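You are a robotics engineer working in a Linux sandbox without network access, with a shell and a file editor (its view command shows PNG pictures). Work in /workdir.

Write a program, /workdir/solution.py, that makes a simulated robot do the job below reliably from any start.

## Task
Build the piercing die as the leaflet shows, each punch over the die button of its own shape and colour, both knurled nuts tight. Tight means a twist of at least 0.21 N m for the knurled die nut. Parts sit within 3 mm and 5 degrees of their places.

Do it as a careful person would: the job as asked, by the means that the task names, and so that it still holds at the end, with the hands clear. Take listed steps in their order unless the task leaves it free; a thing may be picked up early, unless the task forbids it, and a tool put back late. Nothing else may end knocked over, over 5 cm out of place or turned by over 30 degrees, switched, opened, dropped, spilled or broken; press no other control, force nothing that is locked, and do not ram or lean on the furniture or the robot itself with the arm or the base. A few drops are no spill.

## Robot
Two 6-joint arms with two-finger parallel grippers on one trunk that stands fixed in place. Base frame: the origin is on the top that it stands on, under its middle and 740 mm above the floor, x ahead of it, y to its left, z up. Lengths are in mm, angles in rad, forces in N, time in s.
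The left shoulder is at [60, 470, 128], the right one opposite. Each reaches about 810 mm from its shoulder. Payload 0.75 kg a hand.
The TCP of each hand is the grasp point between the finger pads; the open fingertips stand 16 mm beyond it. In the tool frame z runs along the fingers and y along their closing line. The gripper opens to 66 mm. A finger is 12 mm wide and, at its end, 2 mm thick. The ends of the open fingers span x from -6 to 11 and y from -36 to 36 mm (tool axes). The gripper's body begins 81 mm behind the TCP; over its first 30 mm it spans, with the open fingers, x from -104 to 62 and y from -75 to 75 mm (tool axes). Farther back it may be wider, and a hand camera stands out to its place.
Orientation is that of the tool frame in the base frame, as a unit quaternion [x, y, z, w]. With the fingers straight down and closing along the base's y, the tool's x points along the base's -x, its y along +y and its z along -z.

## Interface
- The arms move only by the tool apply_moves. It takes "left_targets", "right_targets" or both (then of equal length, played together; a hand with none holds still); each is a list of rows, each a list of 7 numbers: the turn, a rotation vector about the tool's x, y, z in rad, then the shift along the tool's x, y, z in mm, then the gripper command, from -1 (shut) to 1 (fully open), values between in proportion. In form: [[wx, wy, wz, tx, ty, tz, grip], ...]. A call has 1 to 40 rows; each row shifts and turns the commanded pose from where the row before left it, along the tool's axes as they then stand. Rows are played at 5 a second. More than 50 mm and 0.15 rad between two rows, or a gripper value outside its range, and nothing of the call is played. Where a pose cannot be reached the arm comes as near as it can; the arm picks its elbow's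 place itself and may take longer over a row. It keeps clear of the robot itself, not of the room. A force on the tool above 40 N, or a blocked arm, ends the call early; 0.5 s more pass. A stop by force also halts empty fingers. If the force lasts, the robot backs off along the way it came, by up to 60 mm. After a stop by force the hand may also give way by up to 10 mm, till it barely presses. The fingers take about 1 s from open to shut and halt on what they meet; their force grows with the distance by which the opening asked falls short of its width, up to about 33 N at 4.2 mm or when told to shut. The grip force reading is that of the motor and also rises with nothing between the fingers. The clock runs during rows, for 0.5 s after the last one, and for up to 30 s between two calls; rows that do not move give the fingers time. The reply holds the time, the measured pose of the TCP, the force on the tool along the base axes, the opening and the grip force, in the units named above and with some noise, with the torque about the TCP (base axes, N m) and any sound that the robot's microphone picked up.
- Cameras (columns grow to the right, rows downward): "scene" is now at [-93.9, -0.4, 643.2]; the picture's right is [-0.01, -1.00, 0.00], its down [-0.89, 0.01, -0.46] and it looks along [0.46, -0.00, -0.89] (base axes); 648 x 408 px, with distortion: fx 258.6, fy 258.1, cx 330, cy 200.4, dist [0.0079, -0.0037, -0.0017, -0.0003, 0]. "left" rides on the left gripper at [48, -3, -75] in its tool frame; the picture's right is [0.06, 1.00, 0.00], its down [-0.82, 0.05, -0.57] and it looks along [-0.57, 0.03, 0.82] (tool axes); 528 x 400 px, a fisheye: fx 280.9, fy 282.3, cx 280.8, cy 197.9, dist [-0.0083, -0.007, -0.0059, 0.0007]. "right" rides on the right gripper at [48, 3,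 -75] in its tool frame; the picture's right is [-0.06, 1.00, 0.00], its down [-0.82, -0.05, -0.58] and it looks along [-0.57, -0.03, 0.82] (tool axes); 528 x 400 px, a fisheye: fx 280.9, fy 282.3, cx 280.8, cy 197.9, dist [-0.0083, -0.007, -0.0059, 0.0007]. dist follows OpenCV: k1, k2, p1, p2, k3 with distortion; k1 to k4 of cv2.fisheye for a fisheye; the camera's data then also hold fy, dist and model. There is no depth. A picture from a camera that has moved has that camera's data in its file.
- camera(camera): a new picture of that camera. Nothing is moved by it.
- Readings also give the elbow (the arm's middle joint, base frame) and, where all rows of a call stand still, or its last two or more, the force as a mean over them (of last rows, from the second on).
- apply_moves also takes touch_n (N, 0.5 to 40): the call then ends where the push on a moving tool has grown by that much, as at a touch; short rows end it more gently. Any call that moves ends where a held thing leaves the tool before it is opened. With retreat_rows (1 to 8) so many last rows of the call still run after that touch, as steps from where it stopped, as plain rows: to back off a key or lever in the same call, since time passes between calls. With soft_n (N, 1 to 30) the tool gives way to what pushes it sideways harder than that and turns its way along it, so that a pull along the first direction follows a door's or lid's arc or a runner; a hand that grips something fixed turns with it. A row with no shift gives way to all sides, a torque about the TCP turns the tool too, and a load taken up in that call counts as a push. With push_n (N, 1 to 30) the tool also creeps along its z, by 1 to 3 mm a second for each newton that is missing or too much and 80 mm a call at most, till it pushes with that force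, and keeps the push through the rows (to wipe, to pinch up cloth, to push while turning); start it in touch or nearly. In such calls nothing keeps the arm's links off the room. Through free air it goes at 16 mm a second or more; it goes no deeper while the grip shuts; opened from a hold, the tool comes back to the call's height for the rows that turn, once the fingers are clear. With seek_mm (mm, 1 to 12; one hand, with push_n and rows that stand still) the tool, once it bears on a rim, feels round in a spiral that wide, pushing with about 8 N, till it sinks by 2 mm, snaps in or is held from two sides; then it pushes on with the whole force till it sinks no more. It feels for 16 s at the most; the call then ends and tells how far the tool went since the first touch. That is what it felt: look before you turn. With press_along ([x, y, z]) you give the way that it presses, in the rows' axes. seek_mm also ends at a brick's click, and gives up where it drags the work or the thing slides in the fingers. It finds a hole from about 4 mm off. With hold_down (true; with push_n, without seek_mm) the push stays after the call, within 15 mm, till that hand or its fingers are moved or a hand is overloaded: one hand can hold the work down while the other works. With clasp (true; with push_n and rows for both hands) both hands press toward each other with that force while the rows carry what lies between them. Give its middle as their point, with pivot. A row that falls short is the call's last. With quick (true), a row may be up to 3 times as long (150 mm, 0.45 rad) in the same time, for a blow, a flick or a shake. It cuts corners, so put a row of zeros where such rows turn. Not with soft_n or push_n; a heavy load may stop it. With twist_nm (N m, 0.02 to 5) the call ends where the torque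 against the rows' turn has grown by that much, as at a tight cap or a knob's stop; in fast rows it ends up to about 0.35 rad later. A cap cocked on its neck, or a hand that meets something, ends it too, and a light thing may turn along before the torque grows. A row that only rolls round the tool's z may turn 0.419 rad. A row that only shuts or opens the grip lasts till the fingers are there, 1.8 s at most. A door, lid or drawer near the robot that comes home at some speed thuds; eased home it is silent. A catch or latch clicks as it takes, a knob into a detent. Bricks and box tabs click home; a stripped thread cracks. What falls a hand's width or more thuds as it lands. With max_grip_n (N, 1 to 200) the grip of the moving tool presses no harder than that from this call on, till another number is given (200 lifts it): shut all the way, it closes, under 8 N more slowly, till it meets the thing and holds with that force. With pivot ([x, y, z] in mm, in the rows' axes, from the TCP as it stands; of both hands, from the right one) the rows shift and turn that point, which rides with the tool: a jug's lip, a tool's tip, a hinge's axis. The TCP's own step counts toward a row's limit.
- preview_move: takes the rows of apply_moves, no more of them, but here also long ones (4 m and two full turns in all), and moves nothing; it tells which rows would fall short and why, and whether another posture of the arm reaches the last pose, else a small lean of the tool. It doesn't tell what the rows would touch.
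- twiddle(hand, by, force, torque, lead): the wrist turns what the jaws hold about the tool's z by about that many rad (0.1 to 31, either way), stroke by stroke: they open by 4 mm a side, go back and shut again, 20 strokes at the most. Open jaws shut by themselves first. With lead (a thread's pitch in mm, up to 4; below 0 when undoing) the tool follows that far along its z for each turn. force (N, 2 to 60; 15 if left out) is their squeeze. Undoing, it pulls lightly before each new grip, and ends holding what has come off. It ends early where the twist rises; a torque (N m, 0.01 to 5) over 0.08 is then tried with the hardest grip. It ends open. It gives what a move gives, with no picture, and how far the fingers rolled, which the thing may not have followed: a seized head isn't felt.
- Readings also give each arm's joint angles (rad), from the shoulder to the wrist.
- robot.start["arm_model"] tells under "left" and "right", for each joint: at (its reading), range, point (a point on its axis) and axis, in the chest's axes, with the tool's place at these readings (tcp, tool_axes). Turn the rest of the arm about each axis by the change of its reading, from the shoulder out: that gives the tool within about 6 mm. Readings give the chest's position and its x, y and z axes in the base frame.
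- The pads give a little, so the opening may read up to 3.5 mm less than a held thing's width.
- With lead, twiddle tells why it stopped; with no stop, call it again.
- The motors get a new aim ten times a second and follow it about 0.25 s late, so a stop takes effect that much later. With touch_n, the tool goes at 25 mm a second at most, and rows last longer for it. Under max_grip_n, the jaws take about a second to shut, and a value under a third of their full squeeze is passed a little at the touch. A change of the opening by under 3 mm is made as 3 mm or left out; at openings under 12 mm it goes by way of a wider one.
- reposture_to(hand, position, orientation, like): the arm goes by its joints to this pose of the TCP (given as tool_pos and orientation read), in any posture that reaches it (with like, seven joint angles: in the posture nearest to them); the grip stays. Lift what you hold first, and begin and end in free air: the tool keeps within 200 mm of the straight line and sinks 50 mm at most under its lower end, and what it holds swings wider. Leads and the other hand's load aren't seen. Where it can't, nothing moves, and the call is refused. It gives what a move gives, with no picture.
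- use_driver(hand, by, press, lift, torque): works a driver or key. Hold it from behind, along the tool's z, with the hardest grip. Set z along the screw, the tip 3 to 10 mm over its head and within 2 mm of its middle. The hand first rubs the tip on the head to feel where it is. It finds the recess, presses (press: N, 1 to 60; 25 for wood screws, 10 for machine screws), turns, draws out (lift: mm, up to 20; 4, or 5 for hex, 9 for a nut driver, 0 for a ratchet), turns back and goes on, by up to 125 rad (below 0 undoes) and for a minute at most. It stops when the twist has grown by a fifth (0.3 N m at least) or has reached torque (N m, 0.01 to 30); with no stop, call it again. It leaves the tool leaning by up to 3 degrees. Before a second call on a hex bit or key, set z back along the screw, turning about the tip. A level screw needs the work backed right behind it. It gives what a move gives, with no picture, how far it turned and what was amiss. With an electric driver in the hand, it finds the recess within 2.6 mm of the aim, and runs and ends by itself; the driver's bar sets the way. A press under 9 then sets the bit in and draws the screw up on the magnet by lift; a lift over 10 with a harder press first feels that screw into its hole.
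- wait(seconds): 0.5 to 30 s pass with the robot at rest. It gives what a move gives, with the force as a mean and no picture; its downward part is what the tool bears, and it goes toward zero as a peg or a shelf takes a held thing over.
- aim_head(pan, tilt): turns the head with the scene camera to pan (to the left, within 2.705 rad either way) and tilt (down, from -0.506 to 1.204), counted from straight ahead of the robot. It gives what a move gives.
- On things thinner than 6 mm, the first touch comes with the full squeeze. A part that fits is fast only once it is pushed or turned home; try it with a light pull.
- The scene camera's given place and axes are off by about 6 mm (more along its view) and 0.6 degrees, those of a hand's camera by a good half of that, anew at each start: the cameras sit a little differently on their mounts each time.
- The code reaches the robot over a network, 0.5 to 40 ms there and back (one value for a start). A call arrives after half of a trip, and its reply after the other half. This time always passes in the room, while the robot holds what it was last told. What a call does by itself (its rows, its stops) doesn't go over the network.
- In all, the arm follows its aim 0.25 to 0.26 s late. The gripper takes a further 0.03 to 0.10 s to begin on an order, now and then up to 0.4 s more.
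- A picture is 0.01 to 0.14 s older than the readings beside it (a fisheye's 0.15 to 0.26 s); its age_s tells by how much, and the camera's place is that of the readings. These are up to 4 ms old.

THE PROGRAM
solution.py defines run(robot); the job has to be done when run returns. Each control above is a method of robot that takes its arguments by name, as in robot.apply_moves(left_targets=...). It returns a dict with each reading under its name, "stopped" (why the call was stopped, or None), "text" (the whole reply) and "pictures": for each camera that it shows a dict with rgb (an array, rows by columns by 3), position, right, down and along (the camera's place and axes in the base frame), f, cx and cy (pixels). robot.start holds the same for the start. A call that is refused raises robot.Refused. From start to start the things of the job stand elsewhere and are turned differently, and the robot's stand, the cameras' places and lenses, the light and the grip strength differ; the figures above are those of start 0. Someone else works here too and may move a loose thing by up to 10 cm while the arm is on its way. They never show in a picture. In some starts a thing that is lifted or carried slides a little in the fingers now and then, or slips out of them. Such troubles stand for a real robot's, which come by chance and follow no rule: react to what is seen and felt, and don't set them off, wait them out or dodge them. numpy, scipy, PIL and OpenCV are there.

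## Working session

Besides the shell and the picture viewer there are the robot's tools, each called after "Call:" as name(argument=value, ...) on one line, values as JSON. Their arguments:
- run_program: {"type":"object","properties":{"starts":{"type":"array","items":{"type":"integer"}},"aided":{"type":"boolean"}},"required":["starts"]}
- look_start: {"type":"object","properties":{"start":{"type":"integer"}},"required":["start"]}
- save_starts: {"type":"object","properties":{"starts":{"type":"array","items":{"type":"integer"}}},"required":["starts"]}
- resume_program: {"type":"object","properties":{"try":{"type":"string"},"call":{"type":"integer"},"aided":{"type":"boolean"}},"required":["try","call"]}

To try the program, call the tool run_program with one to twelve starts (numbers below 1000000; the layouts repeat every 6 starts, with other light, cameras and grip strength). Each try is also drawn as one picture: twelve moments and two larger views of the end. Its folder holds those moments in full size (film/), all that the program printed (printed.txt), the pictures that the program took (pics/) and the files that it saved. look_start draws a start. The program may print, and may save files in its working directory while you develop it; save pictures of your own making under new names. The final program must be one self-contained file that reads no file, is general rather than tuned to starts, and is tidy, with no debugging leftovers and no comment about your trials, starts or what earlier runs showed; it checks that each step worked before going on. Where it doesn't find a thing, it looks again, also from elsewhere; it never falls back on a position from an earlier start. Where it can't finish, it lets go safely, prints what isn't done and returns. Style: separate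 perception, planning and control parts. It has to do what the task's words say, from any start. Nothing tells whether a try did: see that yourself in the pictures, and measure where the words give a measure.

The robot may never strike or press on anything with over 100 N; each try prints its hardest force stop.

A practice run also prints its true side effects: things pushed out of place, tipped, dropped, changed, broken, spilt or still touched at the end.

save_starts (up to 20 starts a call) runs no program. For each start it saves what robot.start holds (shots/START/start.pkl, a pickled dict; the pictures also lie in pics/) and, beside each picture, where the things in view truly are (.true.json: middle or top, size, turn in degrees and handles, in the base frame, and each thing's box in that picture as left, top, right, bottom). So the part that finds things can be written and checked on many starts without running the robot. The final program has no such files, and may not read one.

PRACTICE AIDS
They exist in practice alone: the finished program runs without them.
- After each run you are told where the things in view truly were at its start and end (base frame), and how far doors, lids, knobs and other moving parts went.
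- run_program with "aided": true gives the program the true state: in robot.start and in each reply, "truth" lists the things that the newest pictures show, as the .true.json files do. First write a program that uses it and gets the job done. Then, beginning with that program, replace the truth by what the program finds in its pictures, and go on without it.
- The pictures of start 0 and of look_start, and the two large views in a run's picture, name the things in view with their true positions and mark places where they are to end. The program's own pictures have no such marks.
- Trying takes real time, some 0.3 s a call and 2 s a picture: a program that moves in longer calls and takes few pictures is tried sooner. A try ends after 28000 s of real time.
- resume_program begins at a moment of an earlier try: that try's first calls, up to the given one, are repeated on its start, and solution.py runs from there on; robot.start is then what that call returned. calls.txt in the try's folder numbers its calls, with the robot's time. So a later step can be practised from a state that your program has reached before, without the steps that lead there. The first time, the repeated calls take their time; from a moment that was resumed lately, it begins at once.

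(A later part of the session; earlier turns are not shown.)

```bash
cd /workdir && ls -la . src dev runs && wc -l src/*.py && cat src/00_head.py src/10_shapes.py
```

```text
.:
total 36
drwxr-xr-x  8 agent agent 4096 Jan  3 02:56 .
drwxr-xr-x 22 root  root  4096 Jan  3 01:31 ..
drwxr-xr-x  3 agent agent 4096 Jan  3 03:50 dev
drwxr-xr-x  2 agent agent 4096 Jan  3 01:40 pics
drwxr-xr-x 11 agent agent 4096 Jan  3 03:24 runs
drwxr-xr-x 32 agent agent 4096 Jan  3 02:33 shots
-rw-r--r--  1 agent agent 1172 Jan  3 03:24 solution.py
drwxr-xr-x  2 agent agent 4096 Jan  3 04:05 src
drwxr-xr-x  3 agent agent 4096 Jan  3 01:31 start0

dev:
total 65064
drwxr-xr-x 3 agent agent     4096 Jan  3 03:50 .
drwxr-xr-x 8 agent agent     4096 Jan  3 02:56 ..
drwxr-xr-x 2 agent agent     4096 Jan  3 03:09 __pycache__
-rw-r--r-- 1 agent agent 24746052 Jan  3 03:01 b004.pkl
-rw-r--r-- 1 agent agent     6527 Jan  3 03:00 bundle.py
-rw-r--r-- 1 agent agent     1292 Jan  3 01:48 cal1.py
-rw-r--r-- 1 agent agent     2467 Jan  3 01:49 cal2.py
-rw-r--r-- 1 agent agent  2587085 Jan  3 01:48 cal_005_start0.pkl
-rw-r--r-- 1 agent agent  2587203 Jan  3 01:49 cal_005_start4.pkl
-rw-r--r-- 1 agent agent 11839284 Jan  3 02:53 die.pkl
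-rw-r--r-- 1 agent agent     6155 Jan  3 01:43 fit0.py
-rw-r--r-- 1 agent agent     1727 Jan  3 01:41 geo0.py
-rw-r--r-- 1 agent agent     1968 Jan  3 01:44 kin0.py
-rw-r--r-- 1 agent agent      479 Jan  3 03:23 last.py
-rw-r--r-- 1 agent agent     1897 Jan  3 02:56 lib.py
-rw-r--r-- 1 agent agent     3350 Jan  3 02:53 meas1.py
-rw-r--r-- 1 agent agent     1993 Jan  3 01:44 meas2.py
-rw-r--r-- 1 agent agent     2240 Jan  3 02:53 meas3.py
-rw-r--r-- 1 agent agent      998 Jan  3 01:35 mont.py
-rw-r--r-- 1 agent agent     1017 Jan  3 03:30 plotD.py
-rw-r--r-- 1 agent agent     2232 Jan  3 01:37 probe.py
-rw-r--r-- 1 agent agent      840 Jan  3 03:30 regD.py
-rw-r--r-- 1 agent agent     1249 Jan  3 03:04 stiff.py
-rw-r--r-- 1 agent agent     1582 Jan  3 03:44 t_cal.py
-rw-r--r-- 1 agent agent     1383 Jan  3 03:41 t_col.py
-rw-r--r-- 1 agent agent     1616 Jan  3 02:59 t_parts.py
-rw-r--r-- 1 agent agent     1079 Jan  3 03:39 t_pole.py
-rw-r--r-- 1 agent agent     1384 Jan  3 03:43 t_sur.py
-rw-r--r-- 1 agent agent 24741158 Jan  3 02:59 v004.pkl
-rw-r--r-- 1 agent agent      641 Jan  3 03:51 v_sur.py
-rw-r--r-- 1 agent agent     2342 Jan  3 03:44 xp.py

runs:
total 44
drwxr-xr-x 11 agent agent 4096 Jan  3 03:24 .
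drwxr-xr-x  8 agent agent 4096 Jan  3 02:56 ..
drwxr-xr-x  3 agent agent 4096 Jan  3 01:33 002_start1
drwxr-xr-x  4 agent agent 4096 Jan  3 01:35 003_start3
drwxr-xr-x  4 agent agent 4096 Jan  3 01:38 004_start3
drwxr-xr-x  4 agent agent 4096 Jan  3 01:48 005_start0
drwxr-xr-x  4 agent agent 4096 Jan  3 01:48 005_start4
drwxr-xr-x  4 agent agent 4096 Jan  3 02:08 006_start3
drwxr-xr-x  4 agent agent 4096 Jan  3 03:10 008_start3
drwxr-xr-x  4 agent agent 4096 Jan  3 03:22 009_start3
drwxr-xr-x  4 agent agent 4096 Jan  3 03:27 010_start3

src:
total 80
drwxr-xr-x 2 agent agent  4096 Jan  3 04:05 .
drwxr-xr-x 8 agent agent  4096 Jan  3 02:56 ..
-rw-r--r-- 1 agent agent  3650 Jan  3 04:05 00_head.py
-rw-r--r-- 1 agent agent 11911 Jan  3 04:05 10_shapes.py
-rw-r--r-- 1 agent agent 11740 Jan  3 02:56 20_perception.py
-rw-r--r-- 1 agent agent  8956 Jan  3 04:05 25_survey.py
-rw-r--r-- 1 agent agent  9964 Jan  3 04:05 30_arm.py
-rw-r--r-- 1 agent agent 10922 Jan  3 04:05 40_planning.py
-rw-r--r-- 1 agent agent  7841 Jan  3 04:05 50_control.py
  128 src/00_head.py
  304 src/10_shapes.py
  222 src/20_perception.py
  167 src/25_survey.py
  205 src/30_arm.py
  215 src/40_planning.py
  178 src/50_control.py
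 1419 total
"""Assemble the piercing die with two soft arms, guided by their cameras.

Lengths are in mm and angles in rad.  A pose is a 4 x 4 matrix, a twist is a
shift followed by a rotation vector.  The die's frame has x along the base
(round station at -x, cross station at +x), the stripper pins at -y and its
origin on the table.

Sections: geometry, part models, perception, arm model, planning, control, job.
"""
from collections import namedtuple
from functools import cached_property, lru_cache
from itertools import permutations, product

import cv2
import numpy as np
from scipy.ndimage import gaussian_filter1d
from scipy.spatial import ConvexHull

DEG = np.pi / 180
UP = np.array([0.0, 0.0, 1.0])


class Setback(Exception):
    """A step did not work out; it may be tried again."""


# ================================================================= geometry

def frame(rotation=None, position=(0, 0, 0)):
    pose = np.eye(4)
    if rotation is not None:
        pose[:3, :3] = rotation
    pose[:3, 3] = position
    return pose


def rotation_of(vector):
    return cv2.Rodrigues(np.array(vector, float))[0]


def vector_of(rotation):
    skew = np.array([rotation[2, 1] - rotation[1, 2], rotation[0, 2] - rotation[2, 0],
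                     rotation[1, 0] - rotation[0, 1]]) / 2
    sine, cosine = np.linalg.norm(skew), (np.trace(rotation) - 1) / 2
    if sine > 1e-4:
        return skew / sine * np.arctan2(sine, cosine)
    return skew if cosine > 0 else cv2.Rodrigues(np.array(rotation))[0].ravel()


def nearest_rotation(matrix):
    left, _, right = np.linalg.svd(matrix)
    return left @ right


def quaternion_rotation(quaternion):
    axis, sine = np.array(quaternion[:3], float), np.linalg.norm(quaternion[:3])
    return rotation_of(axis * 2 * np.arctan2(sine, quaternion[3]) / max(sine, 1e-12))


def rotation_quaternion(rotation):
    vector = vector_of(rotation)
    angle = np.linalg.norm(vector)
    return [*(vector * np.sin(angle / 2) / max(angle, 1e-12)).tolist(), float(np.cos(angle / 2))]


def shift(x=0.0, y=0.0, z=0.0):
    return frame(position=(x, y, z))


def turn(x=0.0, y=0.0, z=0.0):
    return frame(rotation_of((x, y, z)))


def planar(x, y, yaw=0.0, z=0.0):
    return frame(rotation_of((0, 0, yaw)), (x, y, z))


def invert(pose):
    return frame(pose[:3, :3].T, -pose[:3, :3].T @ pose[:3, 3])


def carry(pose, points):
    return np.asarray(points, float) @ pose[:3, :3].T + pose[:3, 3]


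def from_twist(twist):
    return frame(rotation_of(twist[3:]), twist[:3])


def to_twist(pose):
    return np.r_[pose[:3, 3], vector_of(pose[:3, :3])]


def about(pivot, twist):
    """The motion that applies a twist in the axes of a pivot frame."""
    return pivot @ from_twist(twist) @ invert(pivot)


def adjoint(pose):
    """Maps small twists from a frame's own axes to its parent's."""
    rotation, (x, y, z) = pose[:3, :3], pose[:3, 3]
    matrix = np.zeros((6, 6))
    matrix[:3, :3] = matrix[3:, 3:] = rotation
    matrix[:3, 3:] = np.array([[0, -z, y], [z, 0, -x], [-y, x, 0]]) @ rotation
    return matrix


def heading(pose):
    """The turn about the vertical, read from the y axis so that a lean does not matter."""
    return np.arctan2(-pose[0, 1], pose[1, 1])


def tilt(pose):
    return np.arccos(np.clip(pose[2, 2], -1, 1))


def wrap(angle, period=2 * np.pi):
    return (angle + period / 2) % period - period / 2


def distance(first, second):
    return float(np.linalg.norm(first[:3, 3] - second[:3, 3]))


def spread(across, up, lean, yaw):
    """Covariance of a twist from its standard deviations."""
    return np.diag(np.array([across, across, up, lean, lean, yaw]) ** 2 + 1e-10)


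# ============================================================== part models

BASE_TOP, BLOCK_TOP, PIN_TOP = 22.0, 35.0, 50.0
STATION_X = {'round': -34.0, 'diamond': 0.0, 'cross': 34.0}
PILLAR_X, STUD_X, PIN_X, PIN_Y = 85.0, 58.0, 58.0, -10.0
BEVEL = 0.6
TIP_X, TIP_Z = 3.4, 16.0


def rectangle(length, width, corner=0.0, x=0.0, y=0.0):
    a, b = length / 2, width / 2
    half = [(a, corner - b), (a, b - corner), (a - corner, b), (corner - a, b)] if corner \
        else [(a, -b), (a, b)]
    return np.vstack([half, -np.array(half)]) + (x, y)


def polygon(diameter, sides, x=0.0, y=0.0, phase=0.0):
    angles = phase + np.arange(sides) * 2 * np.pi / sides
    return np.c_[np.cos(angles), np.sin(angles)] * diameter / 2 + (x, y)


def cross(span, arm, x=0.0):
    a, b = span / 2, arm / 2
    half = [(a, -b), (a, b), (b, b), (b, a), (-b, a), (-b, b)]
    return np.vstack([half, -np.array(half)]) + (x, 0)


Solid = namedtuple('Solid', 'normals offsets centre radius corners')
Edges = namedtuple('Edges', 'points tangents rises labels')


def convex(corners):
    """The convex solid that has these corners."""
    corners = np.asarray(corners, float)
    planes = np.unique(np.round(ConvexHull(corners).equations, 5) + 0.0, axis=0)
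    centre = (corners.min(0) + corners.max(0)) / 2
    return Solid(planes[:, :3], -planes[:, 3], centre, np.linalg.norm(corners - centre, axis=1).max(), corners)


class Shape:
    """The visible edges of a thing, and the convex solids that it fills."""

    def __init__(self, spacing=1.5):
        self.spacing = spacing
        self.pieces, self.rods, self.solids = [], [], []

    def _add(self, points, tangents, rise, label):
        count = len(points)
        self.pieces.append(Edges(points, tangents, np.full(count, float(rise)), np.full(count, label)))

    def line(self, start, end, rise=0.0, label='edge'):
        """A straight edge; rise is the height of a parallel edge that may be taken for it."""
        start, end = np.array(start, float), np.array(end, float)
        length = np.linalg.norm(end - start)
        count = max(1, int((length - 2) / self.spacing))
        along = (1 + (length - 2) * (np.arange(count) + 0.5) / count) / length
        self._add(start + along[:, None] * (end - start),
                  np.tile((end - start) / length, (count, 1)), rise, label)

    def outline(self, corners, z, rise=0.0, label='edge'):
        for start, end in zip(corners, np.roll(corners, -1, 0)):
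            self.line((*start, z), (*end, z), rise, label)

    def rim(self, diameter, z, x=0.0, y=0.0, rise=0.0, label='edge'):
        count = max(12, int(np.pi * diameter / self.spacing))
        ring = polygon(2, count)
        self._add(np.c_[ring * diameter / 2 + (x, y), np.full(count, z)],
                  np.c_[-ring[:, 1], ring[:, 0], np.zeros(count)], rise, label)

    def fill(self, corners, low, high):
        self.hull([(*corner, z) for corner in corners for z in (low, high)])

    def hull(self, corners):
        self.solids.append(convex(corners))

    def block(self, corners, low, high, uprights=True, label='edge'):
        self.outline(corners, high, label=label)
        self.outline(corners, low, high - low, label)
        self.fill(corners, low, high)
        for corner in corners if uprights else ():
            self.line((*corner, low), (*corner, high), label=label)

    def plate(self, length, width, corner, height):
        """A slab with cut corners and a bevel round its top."""
        top = rectangle(length - 2 * BEVEL, width - 2 * BEVEL, corner)
        self.outline(top, height)
        self.outline(rectangle(length, width, corner), 1.5, height)
        self.fill(top, 0, height)

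    def rod(self, diameter, low, high, x=0.0, y=0.0, top=None, foot=None, label='edge'):
        """A cylinder; top and foot are the diameters of its end faces, 0 if they don't show."""
        top, foot = (diameter if end is None else end for end in (top, foot))
        if top:
            self.rim(top, high, x, y, label=label)
        if foot:
            self.rim(foot, low, x, y, high - low, label)
        self.rods.append((x, y, diameter / 2, low, high, label))
        self.fill(polygon(diameter, 16, x, y), low, high)

    def station(self, kind, z, x=0.0, play=0.0):
        """The opening that a punch goes through."""
        if kind == 'round':
            self.rim(14.8 + play, z, x, label=kind)
        elif kind == 'diamond':
            self.outline(polygon(18.6 + 1.4 * play, 4, x), z, label=kind)
        else:
            self.outline(cross(16.7 + play, 8.2 + play, x), z, label=kind)

    @cached_property
    def fixed_edges(self):
        return Edges(*(np.concatenate(column) for column in zip(*self.pieces)))

    def edges(self, eye):
        """All edges, with the outlines of the cylinders as they look from eye."""
        pieces = [self.fixed_edges]
        for x, y, radius, low, high, label in self.rods:
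            away = max(np.hypot(eye[0] - x, eye[1] - y), 1.001 * radius)
            bearing = np.arctan2(eye[1] - y, eye[0] - x)
            heights = np.arange(low + 1.5, high - 1, self.spacing)
            count = len(heights)
            for angle in bearing + np.arccos(radius / away) * np.array([-1, 1]):
                foot = (x + radius * np.cos(angle), y + radius * np.sin(angle))
                pieces.append(Edges(np.c_[np.tile(foot, (count, 1)), heights], np.tile(UP, (count, 1)),
                                    np.zeros(count), np.full(count, label)))
        return Edges(*(np.concatenate(column) for column in zip(*pieces)))

    @cached_property
    def corners(self):
        return np.vstack([solid.corners for solid in self.solids])

    @cached_property
    def bounds(self):
        return self.corners.min(0), self.corners.max(0)

    @property
    def middle(self):
        return np.mean(self.bounds, 0)

    @property
    def height(self):
        return self.bounds[1][2]


def base_shape():
    shape = Shape(2.0)
    shape.plate(216.6, 96.2, 7.7, BASE_TOP)
    for x in STATION_X.values():
        shape.outline(rectangle(25.9, 25.9, x=x), BASE_TOP, label='pocket')
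    for side in (-1, 1):
        shape.rim(17, BASE_TOP, side * PILLAR_X, label='bore')
        shape.block(rectangle(13.3, 41.5, x=side * 58.2), BASE_TOP, BLOCK_TOP)
        shape.rim(5.7, PIN_TOP - 0.4, side * PIN_X, PIN_Y, label='pin')
        shape.fill(polygon(7, 8, side * PIN_X, PIN_Y), BLOCK_TOP, PIN_TOP)
        for y in (-35.1, 35.1):
            shape.block(polygon(12.6, 6, side * 94.2, y, np.pi / 2), BASE_TOP, BASE_TOP + 2, False, 'bolt')
    return shape


def rack_shape():
    shape = Shape(2.0)
    shape.plate(202, 39.4, 3.0, 33)
    for side in (-1, 1):
        shape.block(rectangle(16, 38, x=side * 109), 0, 4, False)
    return shape


def pillar_shape():
    shape = Shape()
    shape.rod(15.9, 1, 101, top=13.8)
    return shape


def button_shape(kind):
    shape = Shape(1.2)
    shape.block(rectangle(23.6, 23.6), 0, 20)
    shape.station(kind, 20, play=-0.6)
    return shape


def stripper_shape():
    shape = Shape()
    shape.plate(132.3, 42, 3.7, 10)
    for kind, x in STATION_X.items():
        shape.station(kind, 10, x)
    for side in (-1, 1):
        shape.rim(8.7, 10, side * PIN_X, PIN_Y, label='pin')
    return shape


def spring_shape():
    shape = Shape(1.2)
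    shape.rod(26, 1, 43.3)
    shape.rim(17, 43.3, label='bore')
    return shape


def punch_plate_shape():
    shape = Shape()
    shape.plate(202.3, 40, 5.6, 12)
    for kind, x in STATION_X.items():
        shape.station(kind, 12, x)
    for side in (-1, 1):
        shape.rim(17, 12, side * PILLAR_X, label='bore')
        shape.rod(7.6, 12, 46, side * STUD_X, top=6, foot=0, label='stud')
    return shape


def punch_shape(kind):
    shape = Shape(1.0)
    shape.rod(21.7, 40, 50)
    if kind == 'round':
        shape.rod(13.6, 0, 40, top=0, label='shank')
    else:
        shape.block(polygon(17.4, 4) if kind == 'diamond' else rectangle(15.8, 7.2), 0, 40, label='shank')
    if kind == 'cross':
        shape.block(rectangle(7.2, 15.8), 0, 40, label='shank')
    return shape


def shoe_shape():
    shape = Shape()
    shape.plate(202.3, 40, 5.6, 12)
    for side in (-1, 1):
        shape.rim(17, 12, side * PILLAR_X, label='bore')
        shape.rim(9.6, 12, side * STUD_X, label='bore')
    shape.rod(17, 12, 33, label='shank')
    return shape


def nut_shape():
    shape = Shape(1.2)
    shape.rod(27.4, 7.5, 19)
    shape.rim(8.6, 19, label='bore')
    shape.fill(polygon(18, 12), 0, 7.5)
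    return shape


def robot_shape(shoulders):
    """The head's pole and the feet of the arms."""
    shape = Shape()
    shape.fill(polygon(104, 16), 0, 40)
    shape.fill(rectangle(72, 72), 0, 80)
    shape.hull([(x, y, 0) for x in (-26, 26) for y in (-24, 24)]
               + [(x, y, 400) for x in (-120, -45) for y in (-20, 20)])
    for x, y, _ in shoulders:
        shape.fill(rectangle(204, 204, 58, x, y), 0, 22)
        shape.fill(polygon(160, 16, x, y), 0, 170)
        shape.fill(rectangle(150, 110, x=x - 125, y=y), 0, 90)
    return shape


@lru_cache(maxsize=128)
def finger_shape(gap):
    """Both fingers in the tool's frame; the solids are a little oversize."""
    shape = Shape()
    for side in (-1, 1):
        def at(x, y, z):
            return (x + TIP_X, side * (y + gap / 2), z)
        shape.line(at(2, 0, 16), at(-5, 0, 16.4))
        shape.line(at(-5, 0, 16.4), at(-25.5, 5.6, -40))
        shape.line(at(4.9, 1.7, 16), at(12, 17.5, -20))
        shape.hull([at(x, y, 17) for x in (-6, 6) for y in (-0.5, 2.7)]
                   + [at(x, y, -22) for x in (-20, 13.5) for y in (3.2, 19.5)]
                   + [at(x, y, -38) for x in (-26, 17) for y in (4.8, 23)])
        shape.hull([at(x, y, -38) for x in (-26, 20) for y in (4.8, 24)]
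                   + [at(x, y, z) for x in (-31, 30) for y in (5.5, 27) for z in (-46, -62)])
    return shape



# turns: how many equal positions a kind has about its upright axis, 0 for any.
# closings: in how many directions the jaws can close on it, 0 for any.
# width and tips: how wide it is where the fingertips take it, and how high above its foot that is.
Kind = namedtuple('Kind', 'name shape tint turns closings width tips mass')

BASE = Kind('die base', base_shape(), 'light', 1, 0, 0, 0, 0)
RACK = Kind('rack', rack_shape(), 'cream', 2, 0, 0, 0, 0)
PILLAR = Kind('pillar', pillar_shape(), 'metal', 0, 0, 16, 83, 0.15)
STRIPPER = Kind('stripper', stripper_shape(), 'bronze', 1, 2, 42, 3, 0.2)
SPRING = Kind('spring', spring_shape(), 'red', 0, 0, 27, 30, 0.05)
PLATE = Kind('punch plate', punch_plate_shape(), 'light', 1, 2, 40, 3.5, 0.3)
SHOE = Kind('top shoe', shoe_shape(), 'blue', 2, 2, 40, 3.5, 0.3)
NUT = Kind('nut', nut_shape(), 'dark', 0, 0, 27.5, 10, 0.04)
STATION_TINTS = {'round': 'yellow', 'diamond': 'dark', 'cross': 'blue'}
BUTTONS = {name: Kind(name + ' button', button_shape(name), tint, 4, 4, 24, 13, 0.05)
           for name, tint in STATION_TINTS.items()}
PUNCHES = {name: Kind(name + ' punch', punch_shape(name), tint, 0 if name == 'round' else 4, 0, 22, 42.5, 0.05)
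           for name, tint in STATION_TINTS.items()}
RACK_SOCKETS = [shift(x, 0, 5) for x in (-81, -41, 0, 41, 81)]

# place: where a part ends, in the die's frame.  entry: how far above that it first engages.
Seat = namedtuple('Seat', 'kind place entry')
SIDES = (-1, 1)
STEPS = [
    [Seat(PILLAR, shift(side * PILLAR_X, 0, 4), 18) for side in SIDES],
    [Seat(BUTTONS[name], shift(x, 0, 14), 8) for name, x in STATION_X.items()],
    [Seat(STRIPPER, shift(0, 0, BLOCK_TOP), 15)],
    [Seat(SPRING, shift(side * PILLAR_X, 0, BASE_TOP), 83) for side in SIDES],
    [Seat(PLATE, shift(0, 0, 67), 38)],
    [Seat(PUNCHES[name], shift(x, 0, 39), 40) for name, x in STATION_X.items()],
    [Seat(SHOE, shift(0, 0, 89), 24)],
    [Seat(NUT, shift(side * STUD_X, 0, 101), 12) for side in SIDES],
]
```

```bash
cd /workdir && cat src/20_perception.py src/25_survey.py
```

```text
# =============================================================== perception

Body = namedtuple('Body', 'shape pose')
Fit = namedtuple('Fit', 'pose quality count information scores')
Seen = namedtuple('Seen', 'points pixels normals labels')
ORIENTATIONS = 8


def blocked(bodies, eye, points):
    """Which points lie behind or inside one of the bodies, seen from eye."""
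    hidden = np.zeros(len(points), bool)
    for shape, pose in bodies:
        back = invert(pose)
        start = carry(back, eye)
        rays = carry(back, points) - start
        lengths = (rays ** 2).sum(1)
        for solid in shape.solids:
            towards = solid.centre - start
            reach = np.clip(rays @ towards / lengths, 0, 1)
            near = np.flatnonzero(((rays * reach[:, None] - towards) ** 2).sum(1) < solid.radius ** 2)
            if len(near):
                speed = rays[near] @ solid.normals.T
                speed[np.abs(speed) < 1e-9] = 1e-9
                meets = (solid.offsets - 0.2 - solid.normals @ start) / speed
                enter = np.where(speed < 0, meets, 0).max(1)
                leave = np.where(speed > 0, meets, 1).min(1)
                hidden[near] |= np.maximum(enter, 0) < np.minimum(leave, 1)
    return hidden


class View:
    """One picture, the place that it was taken from, and what of the robot stands in the way."""

    def __init__(self, picture, pose=None, screens=()):
        self.picture = picture
        self.image = picture['rgb'].astype(np.float32)
        self.pose = self.stated_pose(picture) if pose is None else pose
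        self.screens = list(screens)
        self._ridges = {}

    @staticmethod
    def stated_pose(picture):
        axes = np.array([picture['right'], picture['down'], picture['along']]).T
        return frame(nearest_rotation(axes), picture['position'])

    def project(self, points):
        x, y, z = np.moveaxis(carry(invert(self.pose), points), -1, 0)
        picture = self.picture
        k = picture.get('dist', np.zeros(5))
        if picture.get('model') == 'fisheye':
            radius = np.hypot(x, y) + 1e-9
            angle = np.minimum(np.arctan2(radius, z), 1.5)
            a2 = angle * angle
            scale = angle * (1 + a2 * (k[0] + a2 * (k[1] + a2 * (k[2] + a2 * k[3])))) / radius
            u, v = x * scale, y * scale
        else:
            x, y = (np.clip(side / np.maximum(z, 1e-3), -2.5, 2.5) for side in (x, y))
            r2 = x * x + y * y
            scale = 1 + r2 * (k[0] + r2 * (k[1] + r2 * k[4]))
            u = x * scale + 2 * k[2] * x * y + k[3] * (r2 + 2 * x * x)
            v = y * scale + k[2] * (r2 + 2 * y * y) + 2 * k[3] * x * y
        return np.stack([picture['f'] * u + picture['cx'],
                         picture.get('fy', picture['f']) * v + picture['cy']], -1)

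    def covers(self, pixels, margin=4):
        rows, columns = self.image.shape[:2]
        inside = ((pixels > margin) & (pixels < (columns - 1 - margin, rows - 1 - margin))).all(-1)
        if self.picture.get('model') == 'fisheye':
            off_centre = pixels - (self.picture['cx'], self.picture['cy'])
            inside &= np.linalg.norm(off_centre, axis=-1) < 0.98 * self.picture['f'] - margin
        return inside

    def shows(self, points, others=()):
        return self.covers(self.project(points)) & ~blocked([*self.screens, *others], self.pose[:3, 3], points)

    def colours(self, pixels):
        grid = np.atleast_2d(pixels[..., 0]).astype(np.float32), np.atleast_2d(pixels[..., 1]).astype(np.float32)
        values = cv2.remap(self.image, *grid, cv2.INTER_CUBIC, borderMode=cv2.BORDER_REPLICATE)
        return values.reshape(*pixels.shape[:-1], 3)

    def edges_of(self, shape, pose, others=()):
        """The edges of a shape that this view would show if it stood at pose."""
        edges = shape.edges(carry(invert(pose), self.pose[:3, 3]))
        points = carry(pose, edges.points)
        pixels = self.project(points)
        along = self.project(carry(pose, edges.points + 0.1 * edges.tangents)) - pixels
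        length = np.linalg.norm(along, axis=1)
        normals = np.c_[-along[:, 1], along[:, 0]] / (length[:, None] + 1e-9)
        apart = ((self.project(points + np.outer(edges.rises, pose[:3, 2])) - pixels) * normals).sum(1)
        keep = np.flatnonzero(self.covers(pixels) & (length > 0.015) & ((edges.rises == 0) | (np.abs(apart) > 3)))
        keep = keep[~blocked([Body(shape, pose), *self.screens, *others], self.pose[:3, 3], points[keep])]
        return Seen(points[keep], pixels[keep], normals[keep], edges.labels[keep])

    def nearest_edges(self, pixels, normals, reach):
        """Offset and strength of the likeliest brightness step along each normal."""
        steps = np.arange(-reach - 2, reach + 2.01, 0.5)
        line = pixels[:, None] + steps[None, :, None] * normals[:, None]
        sideways = (normals[:, ::-1] * (1, -1))[:, None]
        profile = sum(self.colours(line + side * sideways) for side in (-1, 0, 1)) / 3
        slope = np.linalg.norm(gaussian_filter1d(profile, 1.0, axis=1, order=1), axis=2) * 2
        peaks = np.zeros(slope.shape, bool)
        peaks[:, 1:-1] = (slope[:, 1:-1] > slope[:, :-2]) & (slope[:, 1:-1] >= slope[:, 2:])
        peaks &= (slope > 4) & (np.abs(steps) <= reach)
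        merit = np.where(peaks, np.sqrt(slope) * np.exp(-0.5 * (steps / (0.7 * reach)) ** 2), 0)
        rows, best = np.arange(len(pixels)), np.clip(merit.argmax(1), 1, len(steps) - 2)
        before, peak, after = (slope[rows, best + k] for k in (-1, 0, 1))
        bend = np.minimum(before - 2 * peak + after, -1e-6)
        found = merit.max(1) > 0
        return np.where(found, steps[best] + 0.25 * (before - after) / bend, 0), np.where(found, peak, 0)

    def ridges(self, slack):
        """Per direction, how clearly an edge runs within slack pixels of each pixel."""
        if slack not in self._ridges:
            smooth = cv2.GaussianBlur(self.image, (0, 0), 0.9)
            gx, gy = cv2.Sobel(smooth, -1, 1, 0) / 8, cv2.Sobel(smooth, -1, 0, 1) / 8
            xx, yy, xy = (gx * gx).sum(2), (gy * gy).sum(2), (gx * gy).sum(2)
            size = np.sqrt(xx + yy) + 1e-6
            clarity = size ** 2 / (size ** 2 + 36)
            disc = cv2.getStructuringElement(cv2.MORPH_ELLIPSE, (2 * slack + 1, 2 * slack + 1))
            maps = []
            for angle in np.arange(ORIENTATIONS) * np.pi / ORIENTATIONS:
                c, s = float(np.cos(angle)), float(np.sin(angle))
                share = (xx * c * c + 2 * xy * c * s + yy * s * s) / size ** 2
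                maps.append(cv2.GaussianBlur(cv2.dilate(clarity * share ** 4, disc), (0, 0), 0.5 + 0.4 * slack))
            maps = np.array(maps)
            self._ridges[slack] = maps - 0.5 * maps.mean(0)
        return self._ridges[slack]


def pixel_motion(view, seen, pivot):
    """How far each seen edge moves along its normal per unit of twist about pivot."""
    steps = np.r_[[0.01] * 3, [1e-4] * 3]
    return np.array([((view.project(carry(about(pivot, twist), seen.points)) - seen.pixels) * seen.normals).sum(1)
                     for twist in np.diag(steps)]).T / steps


def align(view, shape, start, expected, pivot, covariance, others=(), reaches=(4, 3, 2, 2, 1.5)):
    """Pull a shape from start onto the picture's edges, held by a Gaussian belief round expected."""
    stiffness = np.linalg.inv(covariance)
    pose = start
    for reach in reaches:
        seen = view.edges_of(shape, pose, others)
        if len(seen.points) < 8:
            return Fit(pose, 0.0, 0, np.zeros((6, 6)), {})
        offsets, strengths = view.nearest_edges(seen.pixels, seen.normals, reach)
        motion = pixel_motion(view, seen, pivot)
        strayed = to_twist(invert(pivot) @ pose @ invert(expected) @ pivot)
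        step = np.zeros(6)
        for round_ in range(6):
            misses = offsets - motion @ step
            scale = reach * (0.5 if round_ < 2 else 0.28)
            weights = strengths / (strengths + 15) / (1 + (misses / scale) ** 2)
            information = (motion.T * weights) @ motion
            step = np.linalg.solve(information + stiffness, (motion.T * weights) @ offsets - stiffness @ strayed)
        pose = about(pivot, step) @ pose
    scores = strengths ** 2 / (strengths ** 2 + 50) * np.exp(-0.5 * ((offsets - motion @ step) / 0.8) ** 2)
    by_label = {str(label): scores[seen.labels == label] for label in np.unique(seen.labels)}
    return Fit(pose, float(scores.mean()), len(scores), information, by_label)


def sweep(view, shape, expected, pivot, covariance, others=(), keep=3):
    """Try the shape all over the believed range; returns the best few poses and the grid's slack."""
    seen = view.edges_of(shape, expected, others)
    if len(seen.points) < 8:
        return [expected], 1
    seen = Seen(*(column[::max(1, len(seen.points) // 110)] for column in seen))
    motion = pixel_motion(view, seen, pivot)
    root = np.linalg.cholesky(covariance)
    power, modes = np.linalg.eigh(root.T @ motion.T @ motion @ root / len(motion))
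    sizes, modes = np.sqrt(np.maximum(power[-3:], 0)), (root @ modes)[:, -3:]
    pitch = 1.3
    while np.prod(2 * np.round(3 * sizes / pitch) + 1) > 5000:
        pitch *= 1.2
    counts = np.round(3 * sizes / pitch).astype(int)
    grid = np.stack(np.meshgrid(*(np.arange(-n, n + 1) for n in counts), indexing='ij'), -1).reshape(-1, 3)
    deviations = grid * pitch / np.maximum(sizes, 1e-6)
    twists = deviations @ modes.T
    local = carry(invert(pivot), seen.points)[None]
    swing = np.cross(twists[:, None, 3:], local)
    moved = local + twists[:, None, :3] + swing + 0.5 * np.cross(twists[:, None, 3:], swing)
    pixels = view.project(carry(pivot, moved))
    slack = int(round(0.7 * pitch))
    maps = view.ridges(slack)
    bins = np.round(np.arctan2(seen.normals[:, 1], seen.normals[:, 0]) / np.pi * ORIENTATIONS).astype(int)
    at = np.clip(np.round(pixels).astype(int), 0, (maps.shape[2] - 1, maps.shape[1] - 1))
    scores = (maps[bins % ORIENTATIONS, at[..., 1], at[..., 0]] * view.covers(pixels)).mean(1)
    scores -= 0.003 * (deviations ** 2).sum(1)
    poses, floor = [], 0.7 * scores.max()
    while len(poses) < keep and (not poses or scores.max() > floor):
        best = scores.argmax()
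        poses.append(about(pivot, twists[best]) @ expected)
        scores[np.abs(grid - grid[best]).max(1) <= 2] = -9
    return poses, slack


def locate(view, shape, expected, covariance, others=(), pivot=None):
    """Find a shape near an expected pose.  The covariance is taken in pivot's axes, else the shape's own."""
    pivot = expected if pivot is None else pivot
    starts, slack = sweep(view, shape, expected, pivot, covariance, others)
    reaches = (*np.arange(2 + 2 * slack, 4, -2), 4, 3, 2, 2, 1.5)
    fits = [align(view, shape, start, expected, pivot, covariance, others, reaches) for start in starts]
    return max(fits, key=lambda fit: fit.quality)


def label_score(fit, *labels):
    scores = [fit.scores[label] for label in labels if label in fit.scores]
    return float(np.concatenate(scores).mean()) if scores else 0.0


def find_mount(pictures, stated):
    """The camera's pose in the fingers' frame, from pictures (with their gaps) of the fingers."""
    mount, covariance = stated, spread(4, 5, 0, 0)
    for picture, gap in pictures * 2:
        whole, outlines = finger_shape(round(gap, 1)), Shape()
        outlines.pieces = whole.pieces
        fit = locate(View(picture, mount), outlines, np.eye(4), covariance)
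        if fit.quality > 0.4:
            posterior = np.linalg.inv(np.linalg.inv(covariance) + fit.information)
            mount, covariance = invert(fit.pose) @ mount, posterior + spread(0.1, 0.1, 0, 0)
    return mount


# A tint is a stretch in (log red/green, log blue/green), both counted from the table's colour.
TINTS = {'table': ((0.02, 0.01), (-0.3, -0.1)), 'grey': ((0.11, 0.11), (0.2, 0.16)),
         'cream': ((0.16, 0.03), (0.25, -0.05)), 'red': ((0.6, 0.03), (1.5, 0.0)),
         'bronze': ((0.45, -0.19), (0.8, -0.42)), 'yellow': ((0.14, -0.16), (0.36, -0.6)),
         'blue': ((-0.04, 0.19), (-0.22, 0.65))}
CELL = 2.5
GRID = np.stack(np.meshgrid(np.arange(-220, 520, CELL), np.arange(-620, 620, CELL), [0.0], indexing='ij'), -1)[:, :, 0]
WORKTOP = (GRID[..., 0] > -110) & (GRID[..., 0] < 440) & (np.abs(GRID[..., 1]) < 470)


def cells(points):
    """Row and column of GRID under each point."""
    return (np.asarray(points)[..., :2] - GRID[0, 0, :2]) / CELL


def paint(canvas, corners, value):
    """Fill the convex outline round some (column, row) points."""
    outline = cv2.convexHull(np.round(np.clip(corners, -2000, 2000) * 16).astype(np.int32))
    cv2.fillConvexPoly(canvas, outline, float(value), shift=4)


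def disc(radius):
    return cv2.getStructuringElement(cv2.MORPH_ELLIPSE, (2 * int(radius) + 1,) * 2)


def silhouette(view, bodies):
    mask = np.zeros(view.image.shape[:2], np.float32)
    eye = invert(view.pose)
    for shape, pose in bodies:
        for solid in shape.solids:
            corners = carry(pose, solid.corners)
            corners = corners[carry(eye, corners)[:, 2] > 5]
            if len(corners) > 2:
                paint(mask, view.project(corners), 1)
    return mask


def tint_shares(view):
    """For each tint, how much each pixel looks like it."""
    levels = np.log(cv2.GaussianBlur(view.image, (0, 0), 0.7) + 10)
    features = np.dstack([levels[..., 0] - levels[..., 1], levels[..., 2] - levels[..., 1], levels.mean(2)])
    greenish = (features[..., 0] + features[..., 1] < -0.06) & (features[..., 2] > 4.0)
    table = GRID[WORKTOP][::23]
    at = np.round(view.project(table[view.shows(table)])).astype(int)
    at = at[greenish[at[:, 1], at[:, 0]]]
    features -= np.median(features[at[:, 1], at[:, 0]], 0) if len(at) > 20 else (-0.15, -0.11, 4.9)
    gaps = []
    for pale, deep in np.array(list(TINTS.values()), np.float32):
        offset, run = features[..., :2] - pale, deep - pale
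        gaps.append(((offset - np.clip(offset @ run / (run @ run), 0, 1)[..., None] * run) ** 2).sum(2))
    odds = np.exp((np.min(gaps, 0) - gaps) / (2 * 0.045 ** 2))
    shares = dict(zip(TINTS, odds / odds.sum(0)))

    # Sheen bleaches the table: grow it into whatever differs only gradually from it.
    bare = np.float32(shares['table'] ** 4)
    for _ in range(6):
        around = cv2.GaussianBlur(features * bare[..., None], (0, 0), 7) / (cv2.GaussianBlur(bare, (0, 0), 7)[..., None] + 1e-6)
        alike = np.exp(-0.5 * (((features - around) / np.float32((0.045, 0.045, 0.13))) ** 2).sum(2) ** 2)
        bare = np.float32(np.maximum(shares['table'] ** 4, alike))
    glare = np.clip((view.image.min(2) - 225) / 20, 0, 1)
    thing = np.maximum((1 - shares['table']) * (1 - alike), glare)
    brighter = np.clip((features - around)[..., 2] / 0.3 + 0.4, 0, 1)
    shares['metal'] = np.maximum(shares['grey'] + shares['cream'], glare)
    shares['light'] = shares['metal'] * np.clip(brighter + 0.4, 0, 1)
    shares['dark'] = shares['grey'] * (1 - 0.7 * brighter) * (1 - glare)
    shares['blue'] = shares['blue'] + 0.2 * shares['grey']
    shares['yellow'] = np.maximum(shares['yellow'] + 0.3 * shares['cream'], 0.5 * glare)
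    shares['cream'] = np.maximum(shares['cream'] + 0.3 * shares['grey'], 0.5 * glare)
    return {'thing': thing, **{tint: share * thing for tint, share in shares.items()}}


def tint_share(view, shares, kind, pose, others=()):
    """How much of what shows of a thing has its tint."""
    mask = silhouette(view, [Body(kind.shape, pose)]) * (1 - silhouette(view, [*view.screens, *others]))
    return float((shares[kind.tint] * mask).sum() / max(mask.sum(), 1))


Find = namedtuple('Find', 'kind pose merit')


class Survey:
    """Finds the things on the table in one picture: blots of their tint first, then their edges."""

    def __init__(self, view, known=()):
        self.view = view
        self.shares = tint_shares(view)
        self.known = list(known)
        self.open = np.ones(view.image.shape[:2], np.float32)
        self._pixels = {}
        self.explain([*known, *view.screens])

    def explain(self, bodies):
        self.open *= 1 - cv2.dilate(silhouette(self.view, bodies), disc(1))

    def _flat(self, tint, z):
        if z not in self._pixels:
            self._pixels[z] = self.view.project(GRID + z * UP).astype(np.float32)
        pixels = self._pixels[z]
        return cv2.remap(self.shares[tint] * self.open, pixels, None, cv2.INTER_LINEAR)

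    def blots(self, kind, rest, count):
        """The likeliest poses of a kind that lies as in rest, by tint and footprint."""
        corners = carry(rest, kind.shape.solids[0].corners)
        heights = [round(z) for z in np.linspace(0.15, 0.9, 3) * corners[:, 2].max()]
        inside = np.mean([self._flat(kind.tint, z) + 0.3 * self._flat('thing', z) for z in heights], 0) / 1.3 * WORKTOP
        outside = np.min([self._flat('thing', z) for z in heights], 0)
        reach = int(np.hypot(corners[:, 0], corners[:, 1]).max() / CELL) + 5
        period = np.pi / 2 if kind.turns == 4 and tilt(rest) < 0.1 else np.pi
        yaws = [0.0] if kind.turns == 0 and tilt(rest) < 0.1 else np.arange(0, period, min(0.27, 4 / reach))
        best, best_yaw = np.full(GRID.shape[:2], -1.0), np.zeros(GRID.shape[:2])
        for yaw in yaws:
            stamp = np.zeros((2 * reach + 1,) * 2, np.float32)
            paint(stamp, carry(planar(0, 0, yaw), corners)[:, 1::-1] / CELL + reach, 1)
            border = cv2.dilate(stamp, disc(4)) - cv2.dilate(stamp, disc(1))
            score = cv2.filter2D(inside, -1, stamp / stamp.sum()) - 0.8 * cv2.filter2D(outside, -1, border / border.sum())
            best_yaw[score > best] = yaw
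            best = np.maximum(best, score)
        finds = []
        while len(finds) < count and best.max() > 0.15:
            cell = np.unravel_index(best.argmax(), best.shape)
            finds.append(Find(kind, planar(*GRID[cell][:2], best_yaw[cell]) @ rest, float(best[cell])))
            cv2.circle(best, (int(cell[1]), int(cell[0])), max(10, reach // 2), -1, -1)
        return finds

    def candidates(self, kind, rests=(np.eye(4),), count=3):
        """Blots that have been fitted to the edges, the best first."""
        finds = []
        for rest in rests:
            for blot in self.blots(kind, rest, count):
                level = frame(position=carry(blot.pose, kind.shape.middle))
                size = np.ptp(kind.shape.corners, axis=0).max()
                for half_turn in (0, np.pi) if kind.turns == 1 or tilt(rest) > 0.1 else (0,):
                    start = about(level, (0, 0, 0, 0, 0, half_turn)) @ blot.pose
                    fit = locate(self.view, kind.shape, start, spread(2.5, 0, 0, min(0.15, 5 / size)), self.known, level)
                    finds.append(Find(kind, fit.pose, blot.merit * fit.quality))
        return sorted(finds, key=lambda find: -find.merit)

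    def share_out(self, kinds):
        """One find for each of these kinds that shows, the surest first, no two on one spot."""
        pool = {kind.name: self.candidates(kind, count=5 if kind.width < 30 and kind.width else 2) for kind in kinds}
        finds, wanted = [], [kind.name for kind in kinds]
        for find in sorted((find for finds in pool.values() for find in finds), key=lambda find: -find.merit):
            free = all(distance(find.pose, other.pose) > 18 for other in finds)
            if find.kind.name in wanted and free and find.merit > 0.08:
                finds.append(find)
                wanted.remove(find.kind.name)
        self.explain([Body(find.kind.shape, find.pose) for find in finds])
        return finds

    def rack_contents(self, rack, kinds):
        """Which of these kinds stands in which of the rack's sockets."""
        table = []
        for kind in kinds:
            row = []
            for socket in RACK_SOCKETS:
                fit = locate(self.view, kind.shape, rack @ socket, spread(2.5, 0, 0, 0), [Body(RACK.shape, rack)])
                top = carry(fit.pose, np.c_[polygon(12, 8), np.full(8, kind.shape.height)])
                at = self.view.project(top).astype(np.float32)[None]
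                share = cv2.remap(self.shares[kind.tint], at, None, cv2.INTER_LINEAR).mean()
                row.append(Find(kind, fit.pose, fit.quality * (0.3 + share)))
            table.append(row)
        order = max(permutations(range(len(RACK_SOCKETS)), len(kinds)),
                    key=lambda order: sum(row[k].merit for row, k in zip(table, order)))
        finds = [row[k] for row, k in zip(table, order)]
        self.explain([Body(find.kind.shape, find.pose) for find in finds])
        return finds
```

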